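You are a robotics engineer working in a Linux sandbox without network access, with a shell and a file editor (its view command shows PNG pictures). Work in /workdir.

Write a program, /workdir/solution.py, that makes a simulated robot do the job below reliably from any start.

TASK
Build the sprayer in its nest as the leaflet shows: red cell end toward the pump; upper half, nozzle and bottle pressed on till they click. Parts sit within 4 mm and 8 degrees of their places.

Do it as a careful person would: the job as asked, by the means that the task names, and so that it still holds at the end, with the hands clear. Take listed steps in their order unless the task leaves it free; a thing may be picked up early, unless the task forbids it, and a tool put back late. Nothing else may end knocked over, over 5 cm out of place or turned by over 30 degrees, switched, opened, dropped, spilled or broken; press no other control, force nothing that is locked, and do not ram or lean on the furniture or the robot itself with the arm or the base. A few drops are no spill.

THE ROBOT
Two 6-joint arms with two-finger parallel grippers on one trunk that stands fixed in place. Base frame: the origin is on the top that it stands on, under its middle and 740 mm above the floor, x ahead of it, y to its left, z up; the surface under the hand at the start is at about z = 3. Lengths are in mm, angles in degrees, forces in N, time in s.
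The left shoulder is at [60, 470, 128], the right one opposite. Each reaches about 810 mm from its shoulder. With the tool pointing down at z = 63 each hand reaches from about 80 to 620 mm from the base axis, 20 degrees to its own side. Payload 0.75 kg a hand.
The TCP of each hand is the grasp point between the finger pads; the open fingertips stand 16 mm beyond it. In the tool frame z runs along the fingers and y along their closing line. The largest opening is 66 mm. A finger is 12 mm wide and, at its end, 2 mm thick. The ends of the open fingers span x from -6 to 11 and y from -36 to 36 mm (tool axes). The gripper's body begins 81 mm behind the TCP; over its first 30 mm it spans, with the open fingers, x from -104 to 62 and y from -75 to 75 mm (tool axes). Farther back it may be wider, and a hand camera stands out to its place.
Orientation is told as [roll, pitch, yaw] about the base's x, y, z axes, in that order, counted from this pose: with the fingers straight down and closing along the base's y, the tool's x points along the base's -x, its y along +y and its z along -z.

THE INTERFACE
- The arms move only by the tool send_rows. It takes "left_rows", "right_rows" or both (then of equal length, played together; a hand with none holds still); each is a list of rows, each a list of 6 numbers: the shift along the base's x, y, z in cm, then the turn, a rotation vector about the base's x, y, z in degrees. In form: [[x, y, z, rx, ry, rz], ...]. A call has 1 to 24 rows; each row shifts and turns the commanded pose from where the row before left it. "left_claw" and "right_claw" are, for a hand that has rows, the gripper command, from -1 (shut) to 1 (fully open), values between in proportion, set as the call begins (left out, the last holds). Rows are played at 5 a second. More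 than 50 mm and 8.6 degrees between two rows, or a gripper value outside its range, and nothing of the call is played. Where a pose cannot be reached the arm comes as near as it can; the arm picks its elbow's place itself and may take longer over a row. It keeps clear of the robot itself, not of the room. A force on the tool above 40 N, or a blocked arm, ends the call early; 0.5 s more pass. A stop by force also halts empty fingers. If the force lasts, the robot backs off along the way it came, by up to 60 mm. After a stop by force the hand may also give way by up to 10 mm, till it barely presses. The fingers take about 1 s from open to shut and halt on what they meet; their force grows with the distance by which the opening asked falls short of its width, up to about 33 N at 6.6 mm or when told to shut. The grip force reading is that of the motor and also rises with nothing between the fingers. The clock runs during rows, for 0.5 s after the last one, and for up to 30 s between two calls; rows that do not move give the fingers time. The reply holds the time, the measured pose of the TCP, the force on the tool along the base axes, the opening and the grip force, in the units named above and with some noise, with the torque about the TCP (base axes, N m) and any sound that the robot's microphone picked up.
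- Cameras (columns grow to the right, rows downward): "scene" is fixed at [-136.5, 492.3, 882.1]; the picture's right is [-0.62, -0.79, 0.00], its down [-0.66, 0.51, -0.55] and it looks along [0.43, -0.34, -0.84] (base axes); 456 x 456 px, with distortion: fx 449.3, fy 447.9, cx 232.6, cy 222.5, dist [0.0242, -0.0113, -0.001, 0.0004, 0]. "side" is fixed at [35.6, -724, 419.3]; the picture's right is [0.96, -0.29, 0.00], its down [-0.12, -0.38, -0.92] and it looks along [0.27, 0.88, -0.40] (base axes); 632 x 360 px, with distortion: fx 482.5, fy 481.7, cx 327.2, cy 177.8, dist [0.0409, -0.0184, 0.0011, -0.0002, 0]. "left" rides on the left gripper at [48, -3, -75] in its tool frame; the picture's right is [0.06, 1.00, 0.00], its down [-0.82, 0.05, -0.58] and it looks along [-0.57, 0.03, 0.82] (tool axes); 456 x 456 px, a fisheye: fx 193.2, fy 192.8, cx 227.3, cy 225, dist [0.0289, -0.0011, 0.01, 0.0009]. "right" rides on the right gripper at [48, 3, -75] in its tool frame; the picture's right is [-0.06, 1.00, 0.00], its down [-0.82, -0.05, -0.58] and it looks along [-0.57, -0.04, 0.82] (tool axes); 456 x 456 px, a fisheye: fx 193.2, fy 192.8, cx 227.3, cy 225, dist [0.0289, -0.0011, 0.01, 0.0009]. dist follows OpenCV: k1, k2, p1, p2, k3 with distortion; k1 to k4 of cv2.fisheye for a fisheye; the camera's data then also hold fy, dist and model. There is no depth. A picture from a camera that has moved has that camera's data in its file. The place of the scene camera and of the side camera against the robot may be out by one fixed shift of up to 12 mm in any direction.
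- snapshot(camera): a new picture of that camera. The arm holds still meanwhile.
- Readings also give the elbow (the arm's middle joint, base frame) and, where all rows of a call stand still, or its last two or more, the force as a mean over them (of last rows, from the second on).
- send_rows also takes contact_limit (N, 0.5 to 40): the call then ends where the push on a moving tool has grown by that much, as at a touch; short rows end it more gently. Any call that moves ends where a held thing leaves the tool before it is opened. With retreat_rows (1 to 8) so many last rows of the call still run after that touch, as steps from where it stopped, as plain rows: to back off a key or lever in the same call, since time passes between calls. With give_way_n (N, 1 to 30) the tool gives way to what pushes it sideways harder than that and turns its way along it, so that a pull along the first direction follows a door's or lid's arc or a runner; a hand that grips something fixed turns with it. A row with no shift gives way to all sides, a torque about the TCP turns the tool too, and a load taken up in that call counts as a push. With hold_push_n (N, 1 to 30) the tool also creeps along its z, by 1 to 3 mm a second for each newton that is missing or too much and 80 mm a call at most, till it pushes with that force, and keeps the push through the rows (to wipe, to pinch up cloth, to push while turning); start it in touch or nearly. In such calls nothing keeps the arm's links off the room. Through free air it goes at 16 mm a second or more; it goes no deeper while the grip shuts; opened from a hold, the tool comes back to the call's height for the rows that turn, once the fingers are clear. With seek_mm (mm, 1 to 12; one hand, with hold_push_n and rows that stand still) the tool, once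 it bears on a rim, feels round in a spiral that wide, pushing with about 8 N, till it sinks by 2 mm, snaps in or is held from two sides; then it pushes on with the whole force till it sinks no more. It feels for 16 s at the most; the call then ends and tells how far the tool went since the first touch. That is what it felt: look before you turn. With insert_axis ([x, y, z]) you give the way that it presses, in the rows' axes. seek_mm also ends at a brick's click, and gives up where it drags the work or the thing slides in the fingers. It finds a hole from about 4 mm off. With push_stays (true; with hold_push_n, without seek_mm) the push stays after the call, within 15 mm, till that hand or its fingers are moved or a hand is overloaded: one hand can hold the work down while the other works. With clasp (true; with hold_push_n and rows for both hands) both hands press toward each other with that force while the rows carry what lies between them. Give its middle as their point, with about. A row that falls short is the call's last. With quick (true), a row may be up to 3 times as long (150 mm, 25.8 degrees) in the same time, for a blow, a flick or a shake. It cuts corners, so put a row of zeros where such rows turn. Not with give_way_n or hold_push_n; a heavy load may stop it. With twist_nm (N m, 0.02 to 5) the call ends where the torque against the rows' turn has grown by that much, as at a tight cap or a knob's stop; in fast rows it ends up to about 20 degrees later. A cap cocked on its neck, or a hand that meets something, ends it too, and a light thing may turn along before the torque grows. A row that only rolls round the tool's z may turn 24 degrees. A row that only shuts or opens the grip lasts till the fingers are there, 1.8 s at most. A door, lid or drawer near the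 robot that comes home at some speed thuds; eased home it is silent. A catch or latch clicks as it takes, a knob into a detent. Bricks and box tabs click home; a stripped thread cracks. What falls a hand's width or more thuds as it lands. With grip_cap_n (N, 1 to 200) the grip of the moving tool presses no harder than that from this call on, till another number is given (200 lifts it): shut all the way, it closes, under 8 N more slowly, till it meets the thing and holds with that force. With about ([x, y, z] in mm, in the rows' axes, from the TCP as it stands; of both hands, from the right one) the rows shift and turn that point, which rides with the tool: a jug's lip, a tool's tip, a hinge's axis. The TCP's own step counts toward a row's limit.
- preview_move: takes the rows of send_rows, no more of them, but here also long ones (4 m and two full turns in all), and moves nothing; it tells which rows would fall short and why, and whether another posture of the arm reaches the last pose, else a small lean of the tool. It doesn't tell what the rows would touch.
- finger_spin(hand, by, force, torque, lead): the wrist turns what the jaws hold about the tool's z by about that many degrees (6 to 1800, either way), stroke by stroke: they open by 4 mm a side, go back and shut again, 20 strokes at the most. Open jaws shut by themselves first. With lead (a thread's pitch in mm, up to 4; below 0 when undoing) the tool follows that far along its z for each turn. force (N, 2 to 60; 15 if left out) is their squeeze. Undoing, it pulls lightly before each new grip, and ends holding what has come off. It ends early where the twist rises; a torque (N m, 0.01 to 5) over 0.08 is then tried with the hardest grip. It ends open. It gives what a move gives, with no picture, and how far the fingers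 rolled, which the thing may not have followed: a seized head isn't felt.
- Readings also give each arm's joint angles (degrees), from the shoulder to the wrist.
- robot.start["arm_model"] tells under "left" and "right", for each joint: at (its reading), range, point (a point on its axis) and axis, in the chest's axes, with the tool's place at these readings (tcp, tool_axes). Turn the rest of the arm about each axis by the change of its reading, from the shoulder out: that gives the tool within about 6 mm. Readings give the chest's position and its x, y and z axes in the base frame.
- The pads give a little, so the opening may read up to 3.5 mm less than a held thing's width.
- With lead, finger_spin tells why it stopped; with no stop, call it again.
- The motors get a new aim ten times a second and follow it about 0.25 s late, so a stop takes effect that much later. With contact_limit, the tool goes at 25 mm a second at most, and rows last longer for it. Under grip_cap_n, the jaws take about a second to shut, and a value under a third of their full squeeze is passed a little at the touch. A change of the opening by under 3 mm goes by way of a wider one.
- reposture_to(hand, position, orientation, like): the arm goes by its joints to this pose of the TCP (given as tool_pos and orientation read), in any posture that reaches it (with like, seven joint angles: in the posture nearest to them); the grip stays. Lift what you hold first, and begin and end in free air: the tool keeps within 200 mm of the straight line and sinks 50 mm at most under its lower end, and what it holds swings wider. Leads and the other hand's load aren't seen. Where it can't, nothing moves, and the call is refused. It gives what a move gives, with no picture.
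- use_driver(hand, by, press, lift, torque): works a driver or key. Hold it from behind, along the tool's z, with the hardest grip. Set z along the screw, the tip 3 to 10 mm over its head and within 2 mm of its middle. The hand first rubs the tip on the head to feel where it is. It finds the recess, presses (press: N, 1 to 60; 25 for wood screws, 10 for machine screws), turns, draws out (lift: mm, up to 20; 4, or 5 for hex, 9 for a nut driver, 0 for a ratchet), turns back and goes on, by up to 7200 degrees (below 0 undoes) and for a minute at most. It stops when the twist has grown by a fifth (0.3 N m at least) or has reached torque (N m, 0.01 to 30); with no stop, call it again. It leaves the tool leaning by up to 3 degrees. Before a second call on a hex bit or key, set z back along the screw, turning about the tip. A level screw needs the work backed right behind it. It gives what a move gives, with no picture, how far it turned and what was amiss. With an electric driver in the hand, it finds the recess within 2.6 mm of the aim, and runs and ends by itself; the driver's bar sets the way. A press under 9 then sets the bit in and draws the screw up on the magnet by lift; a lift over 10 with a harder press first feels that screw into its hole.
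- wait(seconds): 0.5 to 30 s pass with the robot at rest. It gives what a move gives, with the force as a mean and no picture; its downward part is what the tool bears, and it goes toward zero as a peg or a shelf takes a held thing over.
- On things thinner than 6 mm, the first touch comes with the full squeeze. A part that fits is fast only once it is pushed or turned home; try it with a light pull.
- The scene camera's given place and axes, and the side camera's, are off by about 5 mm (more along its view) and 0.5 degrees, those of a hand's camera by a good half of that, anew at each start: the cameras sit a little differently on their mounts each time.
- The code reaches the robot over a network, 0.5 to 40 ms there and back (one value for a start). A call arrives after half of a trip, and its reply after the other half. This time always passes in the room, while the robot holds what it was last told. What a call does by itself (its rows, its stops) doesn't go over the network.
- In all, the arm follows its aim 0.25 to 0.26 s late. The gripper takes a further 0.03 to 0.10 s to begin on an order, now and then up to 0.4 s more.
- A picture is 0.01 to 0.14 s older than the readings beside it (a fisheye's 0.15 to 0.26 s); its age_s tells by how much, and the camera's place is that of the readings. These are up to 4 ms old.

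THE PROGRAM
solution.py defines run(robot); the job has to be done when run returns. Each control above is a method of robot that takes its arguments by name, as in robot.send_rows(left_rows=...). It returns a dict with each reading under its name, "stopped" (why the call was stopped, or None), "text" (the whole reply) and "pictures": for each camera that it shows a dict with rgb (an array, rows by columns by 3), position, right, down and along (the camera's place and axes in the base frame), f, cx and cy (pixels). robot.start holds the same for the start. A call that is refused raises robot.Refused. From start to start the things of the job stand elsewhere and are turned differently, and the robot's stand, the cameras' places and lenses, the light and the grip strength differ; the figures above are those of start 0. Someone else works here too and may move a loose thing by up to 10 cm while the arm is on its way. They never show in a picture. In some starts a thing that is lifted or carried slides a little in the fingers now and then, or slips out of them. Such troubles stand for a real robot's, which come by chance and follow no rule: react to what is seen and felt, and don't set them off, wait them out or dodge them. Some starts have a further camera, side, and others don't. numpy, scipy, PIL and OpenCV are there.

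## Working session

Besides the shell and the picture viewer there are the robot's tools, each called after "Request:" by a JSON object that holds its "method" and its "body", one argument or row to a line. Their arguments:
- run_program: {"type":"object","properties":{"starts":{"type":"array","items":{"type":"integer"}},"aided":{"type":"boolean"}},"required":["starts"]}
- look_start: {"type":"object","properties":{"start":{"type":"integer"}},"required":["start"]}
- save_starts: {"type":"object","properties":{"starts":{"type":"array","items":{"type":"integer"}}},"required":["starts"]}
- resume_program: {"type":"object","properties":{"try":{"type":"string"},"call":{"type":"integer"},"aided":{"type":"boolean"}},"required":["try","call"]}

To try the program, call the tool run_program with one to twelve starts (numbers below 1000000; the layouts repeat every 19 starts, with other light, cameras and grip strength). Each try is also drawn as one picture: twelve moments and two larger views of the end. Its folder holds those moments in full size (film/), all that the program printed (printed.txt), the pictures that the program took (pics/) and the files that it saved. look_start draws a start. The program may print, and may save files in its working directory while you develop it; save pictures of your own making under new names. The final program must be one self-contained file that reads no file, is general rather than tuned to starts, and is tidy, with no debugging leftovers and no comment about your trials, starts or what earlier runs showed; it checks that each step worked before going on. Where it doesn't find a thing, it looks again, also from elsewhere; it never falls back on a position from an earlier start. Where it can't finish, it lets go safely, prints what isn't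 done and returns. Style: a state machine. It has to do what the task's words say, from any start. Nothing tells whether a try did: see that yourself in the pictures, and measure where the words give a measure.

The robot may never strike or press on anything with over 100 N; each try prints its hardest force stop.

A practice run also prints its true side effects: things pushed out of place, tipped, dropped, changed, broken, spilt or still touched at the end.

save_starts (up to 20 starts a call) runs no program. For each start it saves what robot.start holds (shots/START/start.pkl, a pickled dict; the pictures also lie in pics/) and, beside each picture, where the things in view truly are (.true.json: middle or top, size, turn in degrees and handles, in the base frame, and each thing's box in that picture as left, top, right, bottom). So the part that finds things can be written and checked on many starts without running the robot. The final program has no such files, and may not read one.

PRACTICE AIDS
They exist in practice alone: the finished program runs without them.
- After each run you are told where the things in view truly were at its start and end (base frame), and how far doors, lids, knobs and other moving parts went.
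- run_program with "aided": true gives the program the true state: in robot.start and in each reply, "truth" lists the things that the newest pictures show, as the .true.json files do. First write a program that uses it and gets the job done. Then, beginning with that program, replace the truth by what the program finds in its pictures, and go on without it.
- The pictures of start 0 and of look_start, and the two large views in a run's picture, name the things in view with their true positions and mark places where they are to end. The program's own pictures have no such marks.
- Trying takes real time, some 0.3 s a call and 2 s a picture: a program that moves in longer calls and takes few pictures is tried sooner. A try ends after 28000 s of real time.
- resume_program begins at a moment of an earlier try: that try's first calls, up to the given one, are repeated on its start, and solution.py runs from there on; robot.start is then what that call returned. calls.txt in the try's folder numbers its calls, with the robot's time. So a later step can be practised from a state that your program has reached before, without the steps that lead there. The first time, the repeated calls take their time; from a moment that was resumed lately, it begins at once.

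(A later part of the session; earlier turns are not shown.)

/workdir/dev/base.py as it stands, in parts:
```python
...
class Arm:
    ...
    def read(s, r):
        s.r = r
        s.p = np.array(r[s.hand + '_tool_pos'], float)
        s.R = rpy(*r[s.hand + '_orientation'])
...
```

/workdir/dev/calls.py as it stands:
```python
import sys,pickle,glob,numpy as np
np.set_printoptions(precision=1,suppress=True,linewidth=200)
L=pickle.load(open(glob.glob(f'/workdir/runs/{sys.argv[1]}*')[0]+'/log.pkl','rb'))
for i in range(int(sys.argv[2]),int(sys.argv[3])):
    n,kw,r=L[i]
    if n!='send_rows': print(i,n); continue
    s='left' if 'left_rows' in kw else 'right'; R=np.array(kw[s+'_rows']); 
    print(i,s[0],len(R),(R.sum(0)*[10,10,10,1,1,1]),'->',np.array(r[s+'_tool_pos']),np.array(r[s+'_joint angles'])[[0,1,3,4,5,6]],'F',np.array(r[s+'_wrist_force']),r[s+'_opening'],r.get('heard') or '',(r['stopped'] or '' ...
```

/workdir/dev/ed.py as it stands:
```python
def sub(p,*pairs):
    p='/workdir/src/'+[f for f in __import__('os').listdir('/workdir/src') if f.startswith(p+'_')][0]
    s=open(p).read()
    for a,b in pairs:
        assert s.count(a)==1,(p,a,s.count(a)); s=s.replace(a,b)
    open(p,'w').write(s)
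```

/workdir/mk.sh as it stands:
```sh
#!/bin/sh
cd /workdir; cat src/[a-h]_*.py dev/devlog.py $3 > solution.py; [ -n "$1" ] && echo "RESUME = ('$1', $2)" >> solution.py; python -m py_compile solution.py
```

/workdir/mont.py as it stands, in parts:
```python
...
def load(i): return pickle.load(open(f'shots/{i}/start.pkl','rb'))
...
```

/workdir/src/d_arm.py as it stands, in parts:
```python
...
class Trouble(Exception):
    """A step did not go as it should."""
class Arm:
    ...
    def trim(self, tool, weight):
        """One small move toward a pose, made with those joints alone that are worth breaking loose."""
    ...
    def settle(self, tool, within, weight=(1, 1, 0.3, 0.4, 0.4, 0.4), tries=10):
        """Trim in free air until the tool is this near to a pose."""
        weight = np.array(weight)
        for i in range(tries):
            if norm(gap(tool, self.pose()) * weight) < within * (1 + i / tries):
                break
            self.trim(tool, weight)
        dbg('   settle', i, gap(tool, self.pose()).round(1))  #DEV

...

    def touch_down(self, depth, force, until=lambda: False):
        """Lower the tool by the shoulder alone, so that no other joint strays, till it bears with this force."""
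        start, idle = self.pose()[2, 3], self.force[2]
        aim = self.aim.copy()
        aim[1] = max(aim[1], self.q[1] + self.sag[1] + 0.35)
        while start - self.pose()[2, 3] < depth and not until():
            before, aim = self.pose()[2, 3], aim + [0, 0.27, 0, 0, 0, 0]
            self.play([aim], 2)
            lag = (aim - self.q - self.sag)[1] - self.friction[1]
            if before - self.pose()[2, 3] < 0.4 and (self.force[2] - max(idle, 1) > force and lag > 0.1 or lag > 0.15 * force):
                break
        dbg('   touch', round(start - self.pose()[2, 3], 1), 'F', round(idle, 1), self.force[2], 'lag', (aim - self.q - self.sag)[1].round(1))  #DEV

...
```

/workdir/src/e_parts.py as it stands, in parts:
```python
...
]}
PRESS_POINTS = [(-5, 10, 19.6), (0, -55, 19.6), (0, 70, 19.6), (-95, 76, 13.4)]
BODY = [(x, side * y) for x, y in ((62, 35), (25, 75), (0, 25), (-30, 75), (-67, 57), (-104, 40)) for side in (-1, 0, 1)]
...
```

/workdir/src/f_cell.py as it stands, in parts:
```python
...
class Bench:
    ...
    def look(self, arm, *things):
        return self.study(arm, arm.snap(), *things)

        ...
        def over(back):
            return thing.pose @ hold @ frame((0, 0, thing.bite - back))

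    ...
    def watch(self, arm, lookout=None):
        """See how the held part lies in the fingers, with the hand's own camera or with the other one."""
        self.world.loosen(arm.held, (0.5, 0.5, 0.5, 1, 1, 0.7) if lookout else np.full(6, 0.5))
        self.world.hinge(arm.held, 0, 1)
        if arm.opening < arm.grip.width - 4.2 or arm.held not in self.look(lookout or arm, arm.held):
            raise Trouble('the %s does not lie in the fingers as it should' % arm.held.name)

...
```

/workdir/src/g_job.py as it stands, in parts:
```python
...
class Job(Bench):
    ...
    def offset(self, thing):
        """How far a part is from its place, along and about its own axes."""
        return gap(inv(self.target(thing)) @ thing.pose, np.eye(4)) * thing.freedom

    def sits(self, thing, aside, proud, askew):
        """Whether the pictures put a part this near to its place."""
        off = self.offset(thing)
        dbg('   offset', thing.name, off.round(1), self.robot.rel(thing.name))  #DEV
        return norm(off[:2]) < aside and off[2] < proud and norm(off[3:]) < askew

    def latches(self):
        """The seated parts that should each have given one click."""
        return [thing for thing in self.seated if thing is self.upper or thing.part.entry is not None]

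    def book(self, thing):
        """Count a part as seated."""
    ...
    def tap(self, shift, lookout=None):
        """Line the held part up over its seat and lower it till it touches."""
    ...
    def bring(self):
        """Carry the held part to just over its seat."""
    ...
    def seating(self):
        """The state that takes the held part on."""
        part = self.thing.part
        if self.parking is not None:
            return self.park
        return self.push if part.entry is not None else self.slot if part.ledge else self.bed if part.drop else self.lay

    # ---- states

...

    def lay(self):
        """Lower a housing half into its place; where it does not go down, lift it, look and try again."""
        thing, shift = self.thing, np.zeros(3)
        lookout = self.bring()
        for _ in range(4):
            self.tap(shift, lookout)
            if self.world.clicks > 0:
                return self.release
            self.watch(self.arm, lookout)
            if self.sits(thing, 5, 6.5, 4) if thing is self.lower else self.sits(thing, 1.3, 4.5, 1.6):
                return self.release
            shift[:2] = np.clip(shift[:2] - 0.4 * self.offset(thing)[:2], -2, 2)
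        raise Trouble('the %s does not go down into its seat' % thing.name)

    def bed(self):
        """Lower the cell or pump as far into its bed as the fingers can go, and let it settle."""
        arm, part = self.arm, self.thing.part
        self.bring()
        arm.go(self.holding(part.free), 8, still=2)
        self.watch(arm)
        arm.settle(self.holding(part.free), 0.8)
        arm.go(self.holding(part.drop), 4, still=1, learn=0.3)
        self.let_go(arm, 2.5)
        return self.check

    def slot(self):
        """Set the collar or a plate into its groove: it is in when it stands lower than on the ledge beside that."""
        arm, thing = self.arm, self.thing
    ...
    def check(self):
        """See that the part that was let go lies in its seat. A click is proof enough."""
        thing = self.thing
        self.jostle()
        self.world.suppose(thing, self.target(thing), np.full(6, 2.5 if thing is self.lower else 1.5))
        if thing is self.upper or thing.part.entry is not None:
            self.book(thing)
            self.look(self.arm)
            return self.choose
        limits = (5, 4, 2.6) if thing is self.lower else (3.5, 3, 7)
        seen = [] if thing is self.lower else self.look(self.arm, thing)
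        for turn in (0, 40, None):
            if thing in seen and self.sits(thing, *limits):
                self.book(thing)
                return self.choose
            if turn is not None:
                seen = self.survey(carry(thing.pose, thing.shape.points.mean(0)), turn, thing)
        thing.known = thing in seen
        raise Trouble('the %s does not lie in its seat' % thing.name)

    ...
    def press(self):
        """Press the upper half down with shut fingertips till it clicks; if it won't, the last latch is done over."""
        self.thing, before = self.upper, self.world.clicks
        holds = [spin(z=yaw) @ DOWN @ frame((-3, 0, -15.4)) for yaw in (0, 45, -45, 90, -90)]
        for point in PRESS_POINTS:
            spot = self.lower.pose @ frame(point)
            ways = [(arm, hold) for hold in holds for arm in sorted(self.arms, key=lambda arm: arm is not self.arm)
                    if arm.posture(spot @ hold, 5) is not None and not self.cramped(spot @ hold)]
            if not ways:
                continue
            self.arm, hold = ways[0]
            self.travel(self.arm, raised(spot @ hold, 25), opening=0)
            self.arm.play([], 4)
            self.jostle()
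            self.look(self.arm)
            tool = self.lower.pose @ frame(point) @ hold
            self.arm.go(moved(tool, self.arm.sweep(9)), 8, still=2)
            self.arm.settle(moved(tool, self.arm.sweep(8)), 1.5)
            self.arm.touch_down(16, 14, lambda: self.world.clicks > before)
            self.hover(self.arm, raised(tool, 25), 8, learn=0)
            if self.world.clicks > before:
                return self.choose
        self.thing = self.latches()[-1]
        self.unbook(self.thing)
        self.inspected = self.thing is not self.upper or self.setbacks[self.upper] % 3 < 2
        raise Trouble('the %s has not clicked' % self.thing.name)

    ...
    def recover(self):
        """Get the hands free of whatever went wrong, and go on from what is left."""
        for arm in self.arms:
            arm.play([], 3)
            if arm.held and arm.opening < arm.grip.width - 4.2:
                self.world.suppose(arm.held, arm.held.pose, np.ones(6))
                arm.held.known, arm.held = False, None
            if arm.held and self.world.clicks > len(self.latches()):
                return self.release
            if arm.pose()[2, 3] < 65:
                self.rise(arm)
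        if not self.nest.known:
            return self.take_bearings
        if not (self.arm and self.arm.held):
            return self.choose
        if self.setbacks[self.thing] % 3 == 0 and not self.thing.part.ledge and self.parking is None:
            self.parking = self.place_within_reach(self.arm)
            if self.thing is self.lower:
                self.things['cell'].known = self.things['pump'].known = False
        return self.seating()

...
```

View /workdir/v.png

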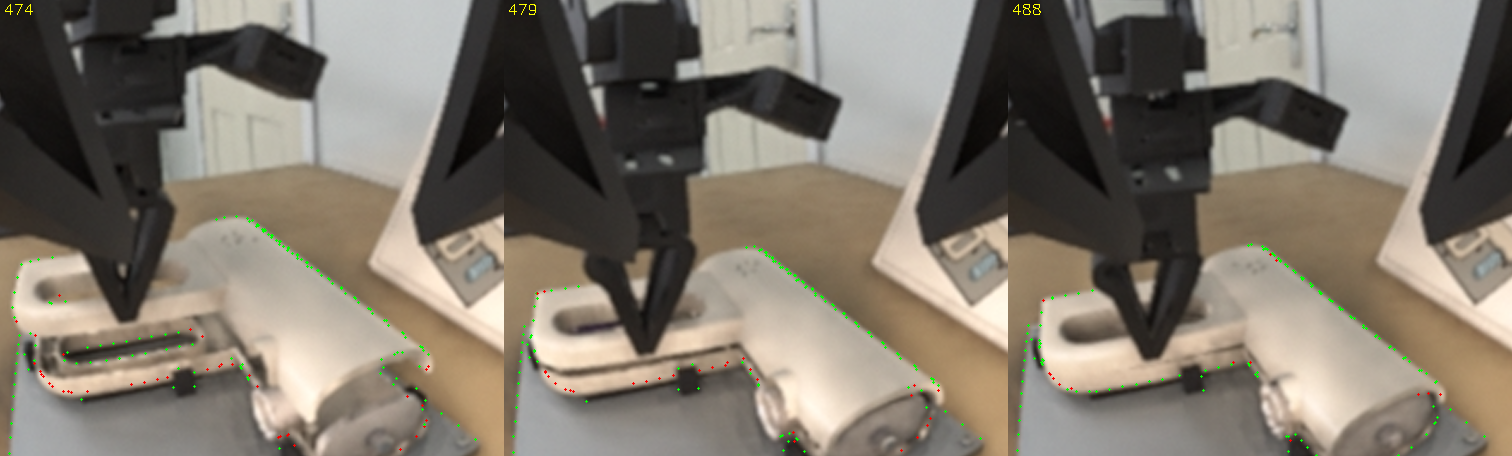

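```bash
cd /workdir; grep -l "HEARD pop" runs/*/dbg.txt; for f in $(grep -l "HEARD pop" runs/04*/dbg.txt); do echo == $f; grep -B4 -A1 "HEARD pop" $f | cut -c1-130 | head -40; done
```

```text
runs/033_start25/dbg.txt
runs/040_start26/dbg.txt
runs/042_start22/dbg.txt
== runs/040_start26/dbg.txt
   settle 1 [-0.1  0.2 -0.4  0.2 -0.   0.1]
   HEARD snap 1
   touch 7.2 F -1.1 6.51 lag 1.0
STATE release upper half call 283
   HEARD pop 0
STATE check upper half call 287
--
   look 292 l nest 0.87/0.14 lower half 0.74/0.58
   settle 1 [ 0.1 -0.3  0.6 -0.5  0.2  0. ]
   HEARD snap 1
   touch 7.0 F 0.7 2.84 lag 1.2
   HEARD pop 0
   look 302 l nest 0.92/0.19 lower half 0.70/0.58
   settle 1 [ 0.9 -1.   2.5 -0.2 -0.1 -0.1]
   HEARD snap 1
   touch 4.8 F -0.1 9.29 lag 1.9
   HEARD pop 0
   look 316 l nest 0.77/0.16 lower half 0.85/0.66
   settle 0 [ 1.1 -0.7 -0.7  0.1  0.1  0.3]
   HEARD snap 1
   touch 9.4 F 1.7 2.57 lag 1.1
   HEARD pop 0
   look 326 l nest 0.91/0.28 lower half 0.81/0.42
== runs/042_start22/dbg.txt
   look 497 l nest 0.97/0.11 lower half 0.54/0.50
   settle 0 [ 0.3  0.6 -2.3 -0.1 -0.1  0.1]
   HEARD snap 1
   touch 8.1 F -0.0 11.57 lag 1.8
   HEARD pop 0
   look 510 l nest 0.92/0.16 lower half 0.74/0.58
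```

```bash
cd /workdir; python dev/calls.py 040_start26 279 336 | cut -c1-150 | grep -B2 -A1 "snap $\|pop"; python - <<'E'
import pickle
L=pickle.load(open('/workdir/runs/040_start26/log.pkl','rb'))
for i in range(275,340):
    r=L[i][2]
    if L[i][0]=='snapshot' or r.get('heard'): print(i,r.get('heard'),[(t['name'][:5],t['centre'],t['yaw'],t['tilt'],t['foot_top_z']) for t in r.get('truth',[]) if 'half' in t['name']])
E
grep "offset" runs/040_start26/dbg.txt | tail -22 | cut -c1-130 | head -12
```

```text
280 l 3 [-0.1  0.3 -2.   0.3  0.1  0. ] -> [178.4  60.7  51.7] [71.8 20.1 97.4  5.  62.3 63.5] F [-0.3  3.5  1.1] 34.9  
281 l 3 [-0.1  0.3 -2.   0.3  0.1 -0. ] -> [178.7  60.2  50.7] [71.8 20.2 97.4  5.  62.2 63.5] F [-0.4  1.5  2.9] 34.9  
282 l 3 [-0.1  0.3 -2.   0.3  0.1 -0. ] -> [178.9  59.9  49.2] [71.8 20.6 97.2  5.  62.4 63.7] F [-0.5  4.2  1.8] 34.9 snap 
283 l 3 [-0.1  0.3 -2.   0.3  0.1  0. ] -> [178.9  59.9  49.2] [71.8 20.6 97.1  5.  62.4 63.7] F [-0.2  0.8  7.5] 34.9  
284 l 2 [ 0.8 -1.7  5.3 -0.6 -0.3  0. ] -> [178.8  60.   49.4] [71.8 20.6 97.1  5.  62.5 63.7] F [-0.9  3.6  0.8] 34.9 pop 
285 l 7 [0. 0. 0. 0. 0. 0.] -> [178.4  59.9  49.3] [71.8 20.6 97.1  5.  62.5 63.8] F [ 0.7 -0.4  1.4] 43.5  
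--
296 l 3 [-0.1  0.2 -2.4  0.3  0.1  0. ] -> [238.6  -2.3  66.7] [67.9 34.1 70.7  3.5 76.  64. ] F [-3.3  6.9 -0.7] 0.0  
297 l 3 [-0.1  0.2 -2.4  0.3  0.1  0. ] -> [238.5  -2.4  66.6] [67.9 34.2 70.7  3.5 76.  64. ] F [-2.   5.1  0.9] 0.0  
298 l 3 [-0.1  0.3 -2.4  0.3  0.1 -0. ] -> [238.5  -2.3  65.6] [68.  34.3 70.6  3.5 76.  64. ] F [-2.8  7.6  3.2] 0.0 snap 
299 l 4 [ 2.4 -3.8 43.7 -2.8 -0.4 -0.1] -> [238.8  -5.3  89.5] [67.9 33.3 67.6  3.9 79.5 63.6] F [ 0.  -2.  -3.9] 0.0 pop 
300 l 10 [  2.8 -64.3  -0.8   0.4   0.3  -1.1] -> [245.  -70.1  95.2] [69.7 51.7 33.1  4.1 95.3 65.7] F [ 3.3 -9.2  1.1] 0.0  
--
310 l 3 [-0.1  0.3 -2.7  0.3  0.1 -0. ] -> [244.1 -71.1  66.6] [69.8 51.7 38.5  4.1 90.1 65.5] F [-3.8  9.   4.2] 0.0  
311 l 3 [-0.1  0.3 -2.7  0.3  0.1  0. ] -> [244.2 -71.4  66.4] [69.8 51.8 38.5  4.1 90.  65.6] F [ 0.2 -0.8  7.6] 0.0  
312 l 3 [-0.1  0.3 -2.7  0.3  0.1  0. ] -> [244.5 -71.3  66. ] [69.8 51.8 38.5  4.1 90.  65.6] F [-2.5  9.5  8.2] 0.0 snap 
313 l 5 [ 1.5 -1.5 36.7 -1.1 -0.5 -0.7] -> [243.9 -70.9  89.9] [69.8 52.6 32.4  4.2 95.6 65.3] F [-4.6 11.7 -1.4] 0.0 pop 
314 l 12 [  0.9 126.7  -5.7   0.2  -0.4   1.8] -> [244.6  54.5  88.2] [64.4 22.9 85.2  3.9 72.5 60.2] F [ 0.6 -0.9  2.1] 0.0  
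--
320 l 3 [-0.1  0.2 -2.1  0.2  0.1  0. ] -> [243.5  54.7  68.4] [64.3 23.6 88.2  4.5 68.1 59.9] F [-1.9  4.9  0.9] 0.0  
321 l 3 [-0.1  0.2 -2.1  0.2  0.1 -0. ] -> [243.6  54.8  68. ] [64.3 23.6 88.3  4.5 68.  59.9] F [ 0.7 -1.3  2.4] 0.0  
322 l 3 [-0.1  0.2 -2.1  0.2  0.1  0. ] -> [243.5  55.4  65.3] [64.3 24.  88.2  4.5 68.2 59.9] F [-2.3  5.6  2. ] 0.0 snap 
323 l 4 [ 2.6 -2.6 42.9 -1.8 -1.1  0.1] -> [245.4  53.8  92.9] [64.2 22.5 85.   4.3 72.7 60.3] F [ 0.9 -1.5 -3.7] 0.0 pop 
324 l 7 [-99.5   8.1 -23.1   2.5   1.3   0.1] -> [147.   60.8  86.4] [76.  16.1 96.2  4.6 67.8 71.8] F [-0.1 -0.7  2. ] 0.0  
--
330 l 3 [-0.1  0.3 -2.   0.3  0.1 -0. ] -> [150.4  61.8  62.1] [75.9 17.9 98.6  3.7 63.4 72.4] F [-0.3  1.4  2.4] 0.0  
331 l 3 [-0.1  0.3 -2.   0.3  0.1 -0. ] -> [150.1  62.5  59.4] [75.9 18.3 98.6  3.7 63.5 72.4] F [-0.7  4.6  0.5] 0.0  
332 l 3 [-0.1  0.3 -2.   0.3  0.1  0. ] -> [150.1  62.6  58.6] [75.9 18.4 98.6  3.7 63.5 72.4] F [-1.2  3.7  3. ] 0.0 snap 
333 l 4 [-1.3 -4.1 40.8 -2.  -0.  -0.6] -> [148.9  61.1  85.5] [76.  16.5 95.9  3.8 68.1 72.2] F [ 0.8 -1.9 -3.8] 0.0  
276 None [('lower', [183.0, -21.0, 18.0], -91.0, 0, [8.0, 28.0]), ('upper', [184.0, -20.0, 47.0], -91.0, 1, [34.0, 60.0])]
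282 snap [('lower', [183.0, -21.0, 18.0], -91.0, 0, [8.0, 29.0]), ('upper', [183.0, -19.0, 39.0], -91.0, 1, [28.0, 50.0])]
284 pop [('lower', [183.0, -20.0, 18.0], -90.0, 0, [8.0, 28.0]), ('upper', [183.0, -19.0, 39.0], -91.0, 1, [28.0, 50.0])]
288 None [('lower', [183.0, -20.0, 18.0], -90.0, 0, [8.0, 28.0]), ('upper', [183.0, -19.0, 40.0], -91.0, 0, [29.0, 50.0])]
292 None [('lower', [183.0, -20.0, 18.0], -90.0, 0, [8.0, 28.0]), ('upper', [183.0, -19.0, 40.0], -91.0, 0, [29.0, 50.0])]
298 snap [('lower', [183.0, -20.0, 18.0], -90.0, 0, [8.0, 28.0]), ('upper', [183.0, -19.0, 39.0], -91.0, 0, [28.0, 50.0])]
299 pop [('lower', [183.0, -20.0, 18.0], -90.0, 0, [8.0, 28.0]), ('upper', [183.0, -20.0, 40.0], -91.0, 0, [29.0, 50.0])]
302 None [('lower', [183.0, -20.0, 18.0], -90.0, 0, [8.0, 28.0]), ('upper', [183.0, -20.0, 40.0], -91.0, 0, [29.0, 50.0])]
312 snap [('lower', [183.0, -20.0, 18.0], -90.0, 0, [8.0, 28.0]), ('upper', [183.0, -20.0, 39.0], -91.0, 0, [28.0, 49.0])]
313 pop [('lower', [183.0, -20.0, 18.0], -90.0, 0, [8.0, 28.0]), ('upper', [183.0, -20.0, 40.0], -90.0, 0, [29.0, 50.0])]
316 None [('lower', [183.0, -20.0, 18.0], -90.0, 0, [8.0, 28.0]), ('upper', [183.0, -20.0, 40.0], -90.0, 0, [29.0, 50.0])]
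322 snap [('lower', [183.0, -20.0, 18.0], -90.0, 0, [8.0, 28.0]), ('upper', [183.0, -20.0, 39.0], -90.0, 0, [28.0, 50.0])]
323 pop [('lower', [183.0, -20.0, 18.0], -90.0, 0, [8.0, 28.0]), ('upper', [183.0, -20.0, 40.0], -90.0, 0, [29.0, 50.0])]
326 None [('lower', [183.0, -20.0, 18.0], -90.0, 0, [8.0, 28.0]), ('upper', [183.0, -20.0, 40.0], -90.0, 0, [29.0, 50.0])]
332 snap [('lower', [183.0, -20.0, 18.0], -90.0, 0, [8.0, 28.0]), ('upper', [183.0, -19.0, 39.0], -90.0, 0, [28.0, 50.0])]
337 None [('lower', [183.0, -20.0, 18.0], -90.0, 0, [8.0, 28.0]), ('upper', [183.0, -19.0, 39.0], -90.0, 0, [28.0, 50.0])]
339 None [('lower', [183.0, -20.0, 18.0], -90.0, 0, [8.0, 28.0]), ('upper', [183.0, -19.0, 39.0], -90.0, 0, [28.0, 50.0])]
   offset pump [-0.6 -0.2 -1.   0.   0.6 -0. ] T [243, -19, 28] -90 0 [16, 40]
   offset collar [-0.3  0.3  0.8 -0.  -0.1  0. ] T [216, -79, 28] -90 89 [13, 42]
   offset collar [-0.3 -0.   0.5  0.  -0.2  0.3] T [216, -79, 28] -90 90 [13, 42]
   offset muzzle plate [-0.2 -1.2  0.7 -0.8 -0.1  0.1] T [242, -120, 28] 0 89 [10, 46]
   offset muzzle plate [ 0.2 -1.   0.1  0.1  0.1  0.2] T [242, -120, 28] 0 89 [10, 46]
   offset switch panel [ 0.2  0.5  0.3 -0.6 -0.1  0.1] T [244, 73, 28] -1 89 [11, 45]
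   offset switch panel [ 0.3 -0.5  0.2 -0.4 -0.   0. ] T [244, 72, 28] -1 90 [11, 45]
   offset cell [ 0.6 -0.7  0.2 -0.  -0.2  0.6] T [147, 60, 23] -91 0 [16, 30]
   offset pump [-1.   0.2 -1.  -0.  -0.7 -0.2] T [243, -23, 28] -91 0 [16, 40]
   offset collar [-0.6  0.1  0.4 -0.  -0.4  0.2] T [215, -79, 28] -91 90 [14, 42]
   offset switch panel [ 0.7 -0.4 -0.  -0.   0.1 -0.4] T [244, 72, 28] -1 90 [11, 45]
   offset muzzle plate [-0.2 -0.8  0.1  0.1  0.1  0.3] T [241, -121, 28] -1 90 [10, 45]
```

```bash
cd /workdir; python - <<'E'
exec(open('dev/ed.py').read())
sub('d',("def touch_down(self, depth, force, until=lambda: False):","def touch_down(self, depth, force):"),
("< depth and not until():","< depth:"))
sub('g',("self.sits(thing, 1.3, 4.5, 1.6)","self.sits(thing, 1.8, 6.5, 3)"),
("""            self.book(thing)
            self.look(self.arm)
            return self.choose
""","""            self.book(thing)
            return self.press if thing is self.upper else self.choose
"""),
("self.arm.touch_down(16, 14, lambda: self.world.clicks > before)","self.arm.touch_down(18, 16)"),
("""            if self.world.clicks > before:
                return self.choose""","""            if self.world.clicks >= min(before + 1, len(self.latches())):
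                return self.choose"""),
("Press the upper half down with shut fingertips till it clicks; if it won't, the last latch is done over.","Press the upper half home with shut fingertips; if a click is still missing, the last latch is done over."))
E
./mk.sh 040_start22 690
```

```text
(no output)
```

Request:
{"method": "resume_program", "body": {
  "try": "040_start22",
  "call": 690,
  "aided": true
}}

```text
start 22: the program ran to its end; ended at 1112 s after 214 calls; force stops 1, the hardest at 42 N; side effects: none; picture: runs/043_start22/film.png
truly, at the start (base frame, mm): lower housing half middle [207.0, 248.0, 8.0], turned -96.0 degrees; sprayer pump middle [154.0, -172.0, 18.0], turned 110.0 degrees; purple battery cell middle [276.0, -406.0, 7.0], turned -86.0 degrees; flanged bottle collar middle [130.0, -261.0, 20.0], turned -90.0 degrees; black-keyed switch panel middle [295.0, -224.0, 23.0], turned 0.0 degrees; muzzle plate middle [295.0, -301.0, 23.0], turned 0.0 degrees; upper housing half middle [448.0, 301.0, 10.0], turned 175.0 degrees; spray nozzle middle [234.0, -327.0, 15.0], turned 0.0 degrees; sprayer bottle middle [139.0, -322.0, 24.0], turned -90.0 degrees; sprayer leaflet middle [468.0, -129.0, 133.0], turned -93.0 degrees
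truly, at the end (base frame, mm): lower housing half middle [184.0, -20.0, 18.0], turned -89.0 degrees; sprayer pump middle [243.0, -24.0, 28.0], turned -89.0 degrees; purple battery cell middle [145.0, 62.0, 23.0], turned -92.0 degrees; flanged bottle collar middle [218.0, -77.0, 28.0], turned -89.0 degrees; black-keyed switch panel middle [246.0, 113.0, 9.0], turned 24.0 degrees; muzzle plate middle [245.0, -118.0, 28.0], turned 1.0 degrees; upper housing half middle [184.0, -20.0, 38.0], turned -89.0 degrees; spray nozzle middle [245.0, -127.0, 28.0], turned -1.0 degrees; sprayer bottle middle [172.0, -78.0, 27.0], turned -89.0 degrees; sprayer leaflet middle [468.0, -129.0, 133.0], turned -93.0 degrees
Setback: the left arm was stopped: stopped in row 3 (left hand): the force on the tool passed its limit at 42 N (the readings are from after the stop); the commanded pose is now the measured one
The sprayer is built.
```

```bash
cd /workdir; cut -c1-140 runs/043_start22/dbg.txt | grep -v "plan\|settle" | head -90; python - <<'E'
import pickle
L=pickle.load(open('/workdir/runs/043_start22/log.pkl','rb')); last=None
for i,l in enumerate(L):
    for t in l[2].get('truth',[]):
        if 'panel' in t['name'] and i>450:
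            k=(t['centre'],t['yaw'],t['tilt'])
            if last is None or abs(k[0][1]-last[0][1])>2 or abs(k[0][2]-last[0][2])>1: print(i,k); last=k
E
```

```text
STATE lay upper half call 690
   widened upper half 0 (0.6290322580645161, 0.44285714285714284)
   look 693 r nest 0.83/0.29 lower half 0.22/0.61 upper half 0.88/0.45
   look 696 r nest 0.97/0.27 lower half 0.10/0.33 upper half 0.96/0.39
   look 704 r nest 0.97/0.27 lower half 0.15/0.35 upper half 1.00/0.33
   touch 0.7 F 17.3 24.44 lag 1.8
   look 719 r nest 0.95/0.28 lower half 0.25/0.34 upper half 0.96/0.33
   offset upper half [ 2.5 -0.7  9.4 -0.2  0.9  0.3] T [185, -22, 47] -87 2 [33, 60]
   look 721 r nest 0.95/0.28 lower half 0.18/0.35 upper half 0.92/0.36
   look 725 r nest 0.95/0.27 lower half 0.15/0.33 upper half 1.00/0.36
CUT left stopped in row 3 (left hand): the force on the tool passed its limit at 42 N (the readings are from after the stop); the commanded 
SETBACK the left arm was stopped: stopped in row 3 (left hand): the force on the tool passed its limit at 42 N (the readings are from after 
STATE recover upper half call 738
STATE lay upper half call 742
   look 745 r nest 0.92/0.28 lower half 0.37/0.56 upper half 0.97/0.52
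   look 748 r nest 0.96/0.26 lower half 0.46/0.38 upper half 0.93/0.38
   look 751 r nest 0.92/0.28 lower half 0.56/0.39 upper half 0.94/0.38
   touch 3.7 F -2.5 8.7 lag 1.1
   look 762 r nest 0.91/0.30 lower half 0.81/0.40 upper half 1.00/0.37
   offset upper half [ 0.5 -1.   5.  -1.4 -0.9  0.6] T [182, -24, 42] -89 3 [28, 57]
STATE release upper half call 762
STATE check upper half call 766
STATE press upper half call 766
   look 770 l nest 0.94/0.12 lower half 0.74/0.49
   HEARD snap 1
   touch 8.0 F -0.8 17.89 lag 1.9
   HEARD pop 0
   look 785 l nest 0.94/0.14 lower half 0.76/0.42
   HEARD snap 1
   touch 5.2 F 0.0 17.1 lag 1.9
   HEARD pop 0
   look 802 l nest 0.79/0.14 lower half 0.89/0.65
   HEARD snap 1
   touch 8.8 F 1.8 20.08 lag 2.4
STATE choose upper half call 815
STATE fetch nozzle call 815
   look 818 r nest 0.96/0.23 nozzle 0.98/1.00
   look 820 r nest 1.00/0.13 nozzle 0.96/1.00
   gripped nozzle 16.6 [ 0.4 -0.7 -0.7  0.2  0.1 -0.1]
   look 825 r nest 0.96/0.20 nozzle 0.98/0.60
STATE push nozzle call 825
   widened nozzle 0 (0.7115384615384616, 0.6190476190476191)
   look 827 r nest 0.96/0.28 lower half 0.74/0.50 nozzle 0.92/0.60
   look 829 r nest 0.99/0.28 lower half 0.78/0.34 nozzle 0.90/0.61
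   look 832 r nest 0.99/0.27 lower half 0.74/0.36 nozzle 1.00/0.61
   offset nozzle [  0.4 -13.1   0.2   0.8  -0.    0.2] T [246, -141, 32] -1 93 [22, 42]
   push [ -0.9 -11.9  -1.8  -0.4   0.   -0. ] [-2.8 -3.9  0.4]
   push [ 0.3 -7.8 -1.2 -0.3  0.  -0.2] [-2.2 -3.8  0.6]
   push [ 0.2 -4.9 -1.6 -0.4  0.  -0.2] [-2.4 -4.8 -0.6]
   push [ 0.  -2.9 -1.  -0.2  0.   0.1] [-2.3 -5.5  0.1]
   push [ 0.2 -1.9 -1.2 -0.2  0.   0. ] [-2.9 -6.   0.3]
   push [ 0.5 -0.9 -1.5 -0.4  0.  -0.4] [-3.4 -8.2  0.8]
   push [ 0.5  0.4 -1.9 -0.5  0.  -0.2] [-3.4 -8.7  2.3]
   push [ 0.3  2.  -1.9 -0.4  0.  -0.4] [-3.4 -9.   2.1]
   HEARD snap 2
   push [ 0.7  4.6 -2.  -0.4  0.  -0.3] [-3.6 -9.3  3.4]
STATE release nozzle call 846
STATE check nozzle call 850
STATE choose nozzle call 850
STATE fetch bottle call 850
   look 852 r nest 0.88/0.48 bottle 1.00/1.00
   look 854 r nest 0.93/0.46 bottle 1.00/1.00
   gripped bottle 34.6 [-0.8  0.4 -0.7 -0.3 -0.2  0.2]
   look 860 r nest 0.88/0.37 bottle 0.90/0.85
STATE push bottle call 860
   look 862 r nest 0.95/0.25 lower half 0.61/0.48 bottle 0.73/0.86
   look 864 r nest 0.97/0.23 lower half 0.44/0.25 bottle 0.93/0.86
   look 868 r nest 0.95/0.20 lower half 0.51/0.24 bottle 0.96/0.86
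   offset bottle [-22.7   0.1  -0.5   0.   -0.1  -0. ] T [148, -78, 26] -89 90 [8, 45]
   push [-19.2  -0.5  -0.6  -0.    0.1  -0.1] [-2.  -5.1 -0. ]
   push [-16.8  -0.1  -0.6   0.    0.1   0.3] [-2.8 -5.5  0.1]
   push [-16.1   1.   -0.4  -0.    0.2   0.5] [-4.5 -5.8  1.2]
   push [-6.8 -0.3  0.8 -0.   0.   0.1] [-4.2 -5.2  1.5]
   push [-2.9  0.2  0.5  0.  -0.1  0. ] [-2.9 -5.1  1.1]
   push [-2.3  0.9  0.1  0.  -0.1 -0. ] [-3.6 -5.8  1.6]
   push [ 0.2  0.5 -0.   0.  -0.   0.1] [-3.5 -5.4  2. ]
   push [ 0.5  0.7 -0.1 -0.   0.   0.1] [-4.4 -6.2  2.1]
   HEARD snap 3
   push [ 1.4  0.9  0.1 -0.   0.   0.1] [-4.8 -6.4  2.9]
STATE release bottle call 879
STATE check bottle call 883
STATE choose bottle call 883
STATE review bottle call 883
   look 885 r nest 0.92/0.36 lower half 0.74/0.92 nozzle 1.00/0.46 bottle 0.88/0.79
   offset nozzle [-1.2 -0.  -0.4  0.  -0.  -0.4] T [245, -126, 28] -1 92 [18, 38]
   offset bottle [-0.   0.8 -0.8 -0.  -0.2 -0.4] T [172, -77, 27] -89 90 [8, 47]
   offset lower half [ 0.2  1.8  0.   0.  -0.   1.4] T [184, -19, 18] -89 0 [8, 28]
   offset lower half [ 0.2  1.8  0.   0.  -0.   1.4] T [184, -19, 18] -89 0 [8, 28]
STATE centre bottle call 885
   look 888 l nest 0.85/0.27 lower half 0.65/0.63
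451 ([244.0, 72.0, 28.0], 0.0, 90)
570 ([241.0, 73.0, 30.0], 0.0, 90)
574 ([242.0, 72.0, 28.0], -2.0, 92)
644 ([241.0, 75.0, 29.0], 2.0, 84)
649 ([241.0, 75.0, 32.0], 3.0, 82)
653 ([241.0, 73.0, 30.0], 0.0, 84)
656 ([241.0, 73.0, 28.0], 0.0, 86)
679 ([240.0, 74.0, 31.0], 1.0, 90)
688 ([239.0, 75.0, 34.0], 2.0, 86)
689 ([237.0, 76.0, 40.0], 4.0, 86)
691 ([224.0, 78.0, 29.0], 6.0, 91)
706 ([235.0, 76.0, 31.0], 4.0, 89)
753 ([244.0, 78.0, 29.0], 7.0, 70)
761 ([246.0, 113.0, 9.0], 24.0, 14)
```

```bash
cd /workdir; python - <<'E'
exec(open('dev/ed.py').read())
sub('d',("""            self.trim(tool, weight)
""","""            if self.force[2] > 13:
                raise Trouble('the %s hand bears on something' % self.side)
            self.trim(tool, weight)
"""))
sub('e',("PRESS_POINTS = [(-5, 10, 19.6), (0, -55, 19.6), (0, 70, 19.6), (-95, 76, 13.4)]","PRESS_POINTS = [(-38, 38, 13.4), (0, -55, 19.6), (0, 70, 19.6), (-110, 78, 13.4), (-5, 10, 19.6)]"))
s=open('src/g_job.py').read()
a=s.index("    def lay(self):"); b=s.index("    def bed(self):")
s=s[:a]+'''    def lay(self):
        """Lower the lower half into the nest; where it does not go down, lift it, look and try again."""
        shift = np.zeros(3)
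        self.bring()
        for _ in range(4):
            self.tap(shift)
            self.watch(self.arm)
            if self.sits(self.lower, 5, 6.5, 4):
                return self.release
            shift[:2] = np.clip(shift[:2] - 0.4 * self.offset(self.lower)[:2], -2, 2)
        raise Trouble('the lower half does not go down into the nest')

    def close(self):
        """Lower the upper half on to the lower one, under the other hand's camera.

        There is one attempt for each inspection, since lifting the half again can draw the plates out.
        """
        lookout = self.bring()
        self.inspected = False
        self.tap(np.zeros(3), lookout)
        if self.world.clicks <= 0:
            self.watch(self.arm, lookout)
            if not self.sits(self.upper, 3.2, 8, 4):
                raise Trouble('the upper half does not go down on the lower one')
        return self.release

'''+s[b:]
open('src/g_job.py','w').write(s)
sub('g',("""            return self.park
        return self.push if""","""            return self.park
        if self.thing is self.upper:
            return self.close
        return self.push if"""),
("""        self.inspected = self.thing is not self.upper or self.setbacks[self.upper] % 3 < 2
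""",""),
("""        if self.setbacks[self.thing] % 3 == 0 and not self.thing.part.ledge and self.parking is None:
            self.parking""","""        afresh = self.setbacks[self.thing] % 3 == 0 or self.thing is self.upper and not self.inspected
        if afresh and self.parking is None:
            self.parking"""))
E
./mk.sh
```

```text
(no output)
```

Request:
{"method": "run_program", "body": {
  "starts": [30,31,32,33,34,35,36,37],
  "aided": true
}}

```text
start 30: the program ran to its end; ended at 454 s after 316 calls; force stops 0; side effects: none; picture: runs/044_start30/film.png
truly, at the start (base frame, mm): lower housing half middle [259.0, 277.0, 8.0], turned -96.0 degrees; sprayer pump middle [360.0, -369.0, 12.0], turned 90.0 degrees; purple battery cell middle [286.0, -7.0, 15.0], turned 163.0 degrees; flanged bottle collar middle [230.0, -211.0, 20.0], turned -90.0 degrees; black-keyed switch panel middle [395.0, -175.0, 23.0], turned 0.0 degrees; muzzle plate middle [395.0, -251.0, 23.0], turned 0.0 degrees; upper housing half middle [544.0, 235.0, 10.0], turned 91.0 degrees; spray nozzle middle [334.0, -277.0, 15.0], turned 0.0 degrees; sprayer bottle middle [239.0, -272.0, 24.0], turned -90.0 degrees; sprayer leaflet middle [557.0, -107.0, 133.0], turned -91.0 degrees
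truly, at the end (base frame, mm): lower housing half middle [283.0, 30.0, 18.0], turned -89.0 degrees; sprayer pump middle [360.0, -369.0, 12.0], turned 90.0 degrees; purple battery cell middle [243.0, 114.0, 23.0], turned -93.0 degrees; flanged bottle collar middle [230.0, -211.0, 20.0], turned -90.0 degrees; black-keyed switch panel middle [395.0, -175.0, 23.0], turned 0.0 degrees; muzzle plate middle [395.0, -251.0, 23.0], turned 0.0 degrees; upper housing half middle [544.0, 235.0, 10.0], turned 91.0 degrees; spray nozzle middle [334.0, -277.0, 15.0], turned 0.0 degrees; sprayer bottle middle [239.0, -272.0, 24.0], turned -90.0 degrees; sprayer leaflet middle [557.0, -107.0, 133.0], turned -91.0 degrees
Setback: the cell does not lie in the fingers as it should
Setback: the left arm was stopped: stopped in row 3 (left hand): the held thing left the tool; the commanded pose is now the measured one
Setback: the cell does not lie in its seat
Setback: the cell does not lie in the fingers as it should
Setback: the cell does not lie in its seat
Setback: the cell does not lie in its seat
Setback: the cell does not lie in its seat
Setback: the cell does not lie in its seat
Setback: the cell does not lie in the fingers as it should
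Not done: cell, pump, collar, muzzle plate, switch panel, upper half, nozzle, bottle

start 31: the program ran to its end; ended at 616 s after 473 calls; force stops 0; side effects: none; picture: runs/044_start31/film.png
truly, at the start (base frame, mm): lower housing half middle [346.0, 250.0, 8.0], turned -55.0 degrees; sprayer pump middle [98.0, -108.0, 12.0], turned -34.0 degrees; purple battery cell middle [293.0, -87.0, 15.0], turned 179.0 degrees; flanged bottle collar middle [280.0, -261.0, 20.0], turned -90.0 degrees; black-keyed switch panel middle [445.0, -225.0, 23.0], turned 0.0 degrees; muzzle plate middle [445.0, -301.0, 23.0], turned 0.0 degrees; upper housing half middle [612.0, 257.0, 10.0], turned 81.0 degrees; spray nozzle middle [384.0, -327.0, 15.0], turned 0.0 degrees; sprayer bottle middle [289.0, -322.0, 24.0], turned -90.0 degrees; sprayer leaflet middle [615.0, -108.0, 133.0], turned -93.0 degrees
truly, at the end (base frame, mm): lower housing half middle [334.0, -18.0, 18.0], turned -89.0 degrees; sprayer pump middle [393.0, -19.0, 28.0], turned -89.0 degrees; purple battery cell middle [292.0, 62.0, 23.0], turned -89.0 degrees; flanged bottle collar middle [367.0, -75.0, 28.0], turned -90.0 degrees; black-keyed switch panel middle [392.0, 77.0, 28.0], turned 1.0 degrees; muzzle plate middle [394.0, -116.0, 28.0], turned 1.0 degrees; upper housing half middle [333.0, -18.0, 38.0], turned -90.0 degrees; spray nozzle middle [394.0, -125.0, 28.0], turned -1.0 degrees; sprayer bottle middle [321.0, -75.0, 27.0], turned -90.0 degrees
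Setback: the left hand bears on something
Setback: the upper half does not lie in the fingers as it should
Setback: the left arm was stopped: stopped in row 1 (left hand): the held thing left the tool; the commanded pose is now the measured one
The sprayer is built.

start 32: the program ran to its end; ended at 222 s after 117 calls; force stops 0; side effects: none; picture: runs/044_start32/film.png
truly, at the start (base frame, mm): lower housing half middle [175.0, 196.0, 8.0], turned -53.0 degrees; sprayer pump middle [119.0, -49.0, 20.0], turned -68.0 degrees; purple battery cell middle [172.0, 33.0, 15.0], turned 86.0 degrees; flanged bottle collar middle [130.0, -261.0, 20.0], turned -90.0 degrees; black-keyed switch panel middle [295.0, -224.0, 23.0], turned 0.0 degrees; muzzle plate middle [295.0, -301.0, 23.0], turned 0.0 degrees; upper housing half middle [437.0, 384.0, 10.0], turned 104.0 degrees; spray nozzle middle [234.0, -327.0, 15.0], turned 0.0 degrees; sprayer bottle middle [139.0, -322.0, 24.0], turned -90.0 degrees; sprayer leaflet middle [454.0, -139.0, 133.0], turned -85.0 degrees
truly, at the end (base frame, mm): lower housing half middle [175.0, 196.0, 8.0], turned -53.0 degrees; sprayer pump middle [119.0, -49.0, 20.0], turned -68.0 degrees; purple battery cell middle [172.0, 33.0, 15.0], turned 86.0 degrees; flanged bottle collar middle [130.0, -261.0, 20.0], turned -90.0 degrees; black-keyed switch panel middle [295.0, -224.0, 23.0], turned 0.0 degrees; muzzle plate middle [295.0, -301.0, 23.0], turned 0.0 degrees; upper housing half middle [437.0, 384.0, 10.0], turned 104.0 degrees; spray nozzle middle [234.0, -327.0, 15.0], turned 0.0 degrees; sprayer bottle middle [139.0, -322.0, 24.0], turned -90.0 degrees; sprayer leaflet middle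 [454.0, -139.0, 133.0], turned -85.0 degrees
Setback: the left hand bears on something
Setback: the left hand bears on something
Setback: the right hand bears on something
Setback: the right hand bears on something
Setback: the left hand bears on something
Setback: the left hand bears on something
Setback: the left hand bears on something
Setback: the right hand bears on something
Setback: the right hand bears on something
Not done: lower half, cell, pump, collar, muzzle plate, switch panel, upper half, nozzle, bottle

start 33: the program ran to its end; ended at 1073 s after 792 calls; force stops 0; side effects: none; picture: runs/044_start33/film.png
truly, at the start (base frame, mm): lower housing half middle [219.0, 318.0, 8.0], turned -98.0 degrees; sprayer pump middle [267.0, -96.0, 20.0], turned -116.0 degrees; purple battery cell middle [181.0, -362.0, 7.0], turned -112.0 degrees; flanged bottle collar middle [180.0, -211.0, 20.0], turned -90.0 degrees; black-keyed switch panel middle [345.0, -174.0, 23.0], turned 0.0 degrees; muzzle plate middle [345.0, -251.0, 23.0], turned 0.0 degrees; upper housing half middle [468.0, 330.0, 10.0], turned 22.0 degrees; spray nozzle middle [284.0, -277.0, 15.0], turned 0.0 degrees; sprayer bottle middle [189.0, -272.0, 24.0], turned -90.0 degrees; sprayer leaflet middle [498.0, -26.0, 133.0], turned -87.0 degrees
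truly, at the end (base frame, mm): lower housing half middle [234.0, 29.0, 18.0], turned -90.0 degrees; sprayer pump middle [294.0, 26.0, 28.0], turned -89.0 degrees; flanged bottle collar middle [267.0, -29.0, 28.0], turned -91.0 degrees; black-keyed switch panel middle [293.0, 122.0, 28.0], turned 0.0 degrees; muzzle plate middle [294.0, -70.0, 28.0], turned 0.0 degrees; upper housing half middle [234.0, 29.0, 38.0], turned -90.0 degrees; spray nozzle middle [294.0, -79.0, 27.0], turned -1.0 degrees; sprayer bottle middle [222.0, -28.0, 27.0], turned -91.0 degrees; sprayer leaflet middle [493.0, -41.0, 133.0], turned -85.0 degrees
truly, parts that move: door lever turns from 0 (shut) to 40 (open) degrees: -0 at the start, -0 to -0 on the way, -0 at the end
Setback: the lower half does not lie in the fingers as it should
Setback: the lower half does not lie in the fingers as it should
Setback: the lower half does not lie in the fingers as it should
Setback: the lower half does not lie in the fingers as it should
Setback: the lower half does not lie in the fingers as it should
Setback: the left arm was stopped: stopped in row 2 (left hand): the held thing left the tool; the commanded pose is now the measured one
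Setback: the left hand bears on something
Setback: the left hand bears on something
Setback: the switch panel does not go down into its groove
Setback: the left hand bears on something
The sprayer is built.

start 34: the program ran to its end; ended at 903 s after 657 calls; force stops 0; side effects: none; picture: runs/044_start34/film.png
truly, at the start (base frame, mm): lower housing half middle [141.0, 260.0, 8.0], turned -71.0 degrees; sprayer pump middle [200.0, -77.0, 20.0], turned 127.0 degrees; purple battery cell middle [267.0, -357.0, 7.0], turned -45.0 degrees; flanged bottle collar middle [180.0, -211.0, 20.0], turned -90.0 degrees; black-keyed switch panel middle [345.0, -175.0, 23.0], turned 0.0 degrees; muzzle plate middle [345.0, -251.0, 23.0], turned 0.0 degrees; upper housing half middle [505.0, 313.0, 10.0], turned 22.0 degrees; spray nozzle middle [284.0, -277.0, 15.0], turned 0.0 degrees; sprayer bottle middle [189.0, -272.0, 24.0], turned -90.0 degrees; sprayer leaflet middle [519.0, -96.0, 133.0], turned -86.0 degrees
truly, at the end (base frame, mm): lower housing half middle [234.0, 31.0, 18.0], turned -90.0 degrees; sprayer pump middle [294.0, 31.0, 28.0], turned -90.0 degrees; purple battery cell middle [196.0, 113.0, 23.0], turned -91.0 degrees; flanged bottle collar middle [268.0, -26.0, 28.0], turned -89.0 degrees; black-keyed switch panel middle [294.0, 125.0, 28.0], turned 0.0 degrees; muzzle plate middle [295.0, -68.0, 28.0], turned 0.0 degrees; upper housing half middle [234.0, 31.0, 38.0], turned -90.0 degrees; spray nozzle middle [295.0, -77.0, 27.0], turned -1.0 degrees; sprayer bottle middle [222.0, -27.0, 27.0], turned -89.0 degrees; sprayer leaflet middle [519.0, -96.0, 133.0], turned -86.0 degrees
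truly, parts that move: door lever turns from 0 (shut) to 40 (open) degrees: -0 at the start, -0 to -0 on the way, -0 at the end
Setback: the cell does not lie in its seat
Setback: the fingers did not close on the cell
Setback: the cell does not lie in the fingers as it should
Setback: the collar does not lie in the fingers as it should
Setback: the collar does not lie in the fingers as it should
Setback: the switch panel does not go down into its groove
The sprayer is built.

start 35: the program ran to its end; ended at 332 s after 230 calls; force stops 0; side effects: none; picture: runs/044_start35/film.png
truly, at the start (base frame, mm): lower housing half middle [222.0, 252.0, 8.0], turned -76.0 degrees; sprayer pump middle [270.0, -192.0, 18.0], turned 89.0 degrees; purple battery cell middle [345.0, -112.0, 11.0], turned -134.0 degrees; flanged bottle collar middle [180.0, -211.0, 20.0], turned -90.0 degrees; black-keyed switch panel middle [345.0, -174.0, 23.0], turned 0.0 degrees; muzzle plate middle [345.0, -251.0, 23.0], turned 0.0 degrees; upper housing half middle [479.0, 363.0, 10.0], turned 97.0 degrees; spray nozzle middle [284.0, -277.0, 15.0], turned 0.0 degrees; sprayer bottle middle [189.0, -272.0, 24.0], turned -90.0 degrees; sprayer leaflet middle [521.0, -75.0, 133.0], turned -89.0 degrees
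truly, at the end (base frame, mm): lower housing half middle [233.0, 30.0, 18.0], turned -89.0 degrees; sprayer pump middle [270.0, -192.0, 18.0], turned 89.0 degrees; purple battery cell middle [194.0, 108.0, 23.0], turned -89.0 degrees; flanged bottle collar middle [180.0, -211.0, 20.0], turned -90.0 degrees; black-keyed switch panel middle [345.0, -174.0, 23.0], turned 0.0 degrees; muzzle plate middle [345.0, -251.0, 23.0], turned 0.0 degrees; upper housing half middle [479.0, 363.0, 10.0], turned 97.0 degrees; spray nozzle middle [284.0, -277.0, 15.0], turned 0.0 degrees; sprayer bottle middle [189.0, -272.0, 24.0], turned -90.0 degrees; sprayer leaflet middle [521.0, -75.0, 133.0], turned -89.0 degrees
Setback: a pose is out of the right arm's reach
Setback: a pose is out of the right arm's reach
Setback: a pose is out of the right arm's reach
Setback: the cell does not lie in its seat
Setback: the cell does not lie in its seat
Setback: the fingers did not close on the cell
Setback: the cell does not lie in its seat
Setback: the fingers did not close on the cell
Setback: the left hand bears on something
Not done: cell, pump, collar, muzzle plate, switch panel, upper half, nozzle, bottle

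start 36: the program ran to its end; ended at 663 s after 515 calls; force stops 0; side effects: none; picture: runs/044_start36/film.png
truly, at the start (base frame, mm): lower housing half middle [277.0, 322.0, 8.0], turned -112.0 degrees; sprayer pump middle [357.0, 67.0, 20.0], turned 143.0 degrees; purple battery cell middle [440.0, -129.0, 13.0], turned -79.0 degrees; flanged bottle collar middle [280.0, -211.0, 20.0], turned -90.0 degrees; black-keyed switch panel middle [445.0, -174.0, 23.0], turned 0.0 degrees; muzzle plate middle [445.0, -251.0, 23.0], turned 0.0 degrees; upper housing half middle [527.0, 366.0, 10.0], turned -89.0 degrees; spray nozzle middle [384.0, -277.0, 15.0], turned 0.0 degrees; sprayer bottle middle [289.0, -272.0, 24.0], turned -90.0 degrees; sprayer leaflet middle [610.0, -74.0, 133.0], turned -86.0 degrees
truly, at the end (base frame, mm): lower housing half middle [335.0, 30.0, 18.0], turned -90.0 degrees; sprayer pump middle [394.0, 27.0, 28.0], turned -90.0 degrees; purple battery cell middle [297.0, 113.0, 23.0], turned -92.0 degrees; flanged bottle collar middle [368.0, -28.0, 28.0], turned -90.0 degrees; black-keyed switch panel middle [394.0, 123.0, 28.0], turned 0.0 degrees; muzzle plate middle [395.0, -69.0, 28.0], turned 0.0 degrees; upper housing half middle [335.0, 30.0, 38.0], turned -90.0 degrees; spray nozzle middle [395.0, -79.0, 27.0], turned 0.0 degrees; sprayer bottle middle [322.0, -28.0, 27.0], turned -90.0 degrees
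Setback: a pose is out of the right arm's reach
Setback: a pose is out of the right arm's reach
Setback: a pose is out of the right arm's reach
Setback: the left hand bears on something
Setback: the upper half is not where it was
The sprayer is built.

start 37: the program ran to its end; ended at 568 s after 410 calls; force stops 0; side effects: none; picture: runs/044_start37/film.png
truly, at the start (base frame, mm): lower housing half middle [314.0, 220.0, 8.0], turned -117.0 degrees; sprayer pump middle [425.0, -482.0, 12.0], turned -144.0 degrees; purple battery cell middle [218.0, -239.0, 13.0], turned 59.0 degrees; flanged bottle collar middle [280.0, -311.0, 20.0], turned -90.0 degrees; black-keyed switch panel middle [445.0, -274.0, 23.0], turned 0.0 degrees; muzzle plate middle [445.0, -351.0, 23.0], turned 0.0 degrees; upper housing half middle [590.0, 349.0, 10.0], turned -153.0 degrees; spray nozzle middle [385.0, -377.0, 15.0], turned 0.0 degrees; sprayer bottle middle [289.0, -372.0, 24.0], turned -90.0 degrees; sprayer leaflet middle [605.0, -201.0, 133.0], turned -88.0 degrees
truly, at the end (base frame, mm): lower housing half middle [334.0, -70.0, 18.0], turned -89.0 degrees; sprayer pump middle [393.0, -72.0, 28.0], turned -89.0 degrees; purple battery cell middle [294.0, 10.0, 23.0], turned -90.0 degrees; flanged bottle collar middle [367.0, -128.0, 28.0], turned -90.0 degrees; black-keyed switch panel middle [392.0, 24.0, 28.0], turned 1.0 degrees; muzzle plate middle [394.0, -168.0, 28.0], turned 0.0 degrees; upper housing half middle [333.0, -70.0, 38.0], turned -90.0 degrees; spray nozzle middle [394.0, -178.0, 28.0], turned 0.0 degrees; sprayer bottle middle [321.0, -128.0, 27.0], turned -90.0 degrees; sprayer leaflet middle [605.0, -201.0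, 133.0], turned -88.0 degrees
truly, parts that move: door lever turns from 0 (shut) to 40 (open) degrees: -0 at the start, -0 to -0 on the way, -0 at the end
The sprayer is built.
```

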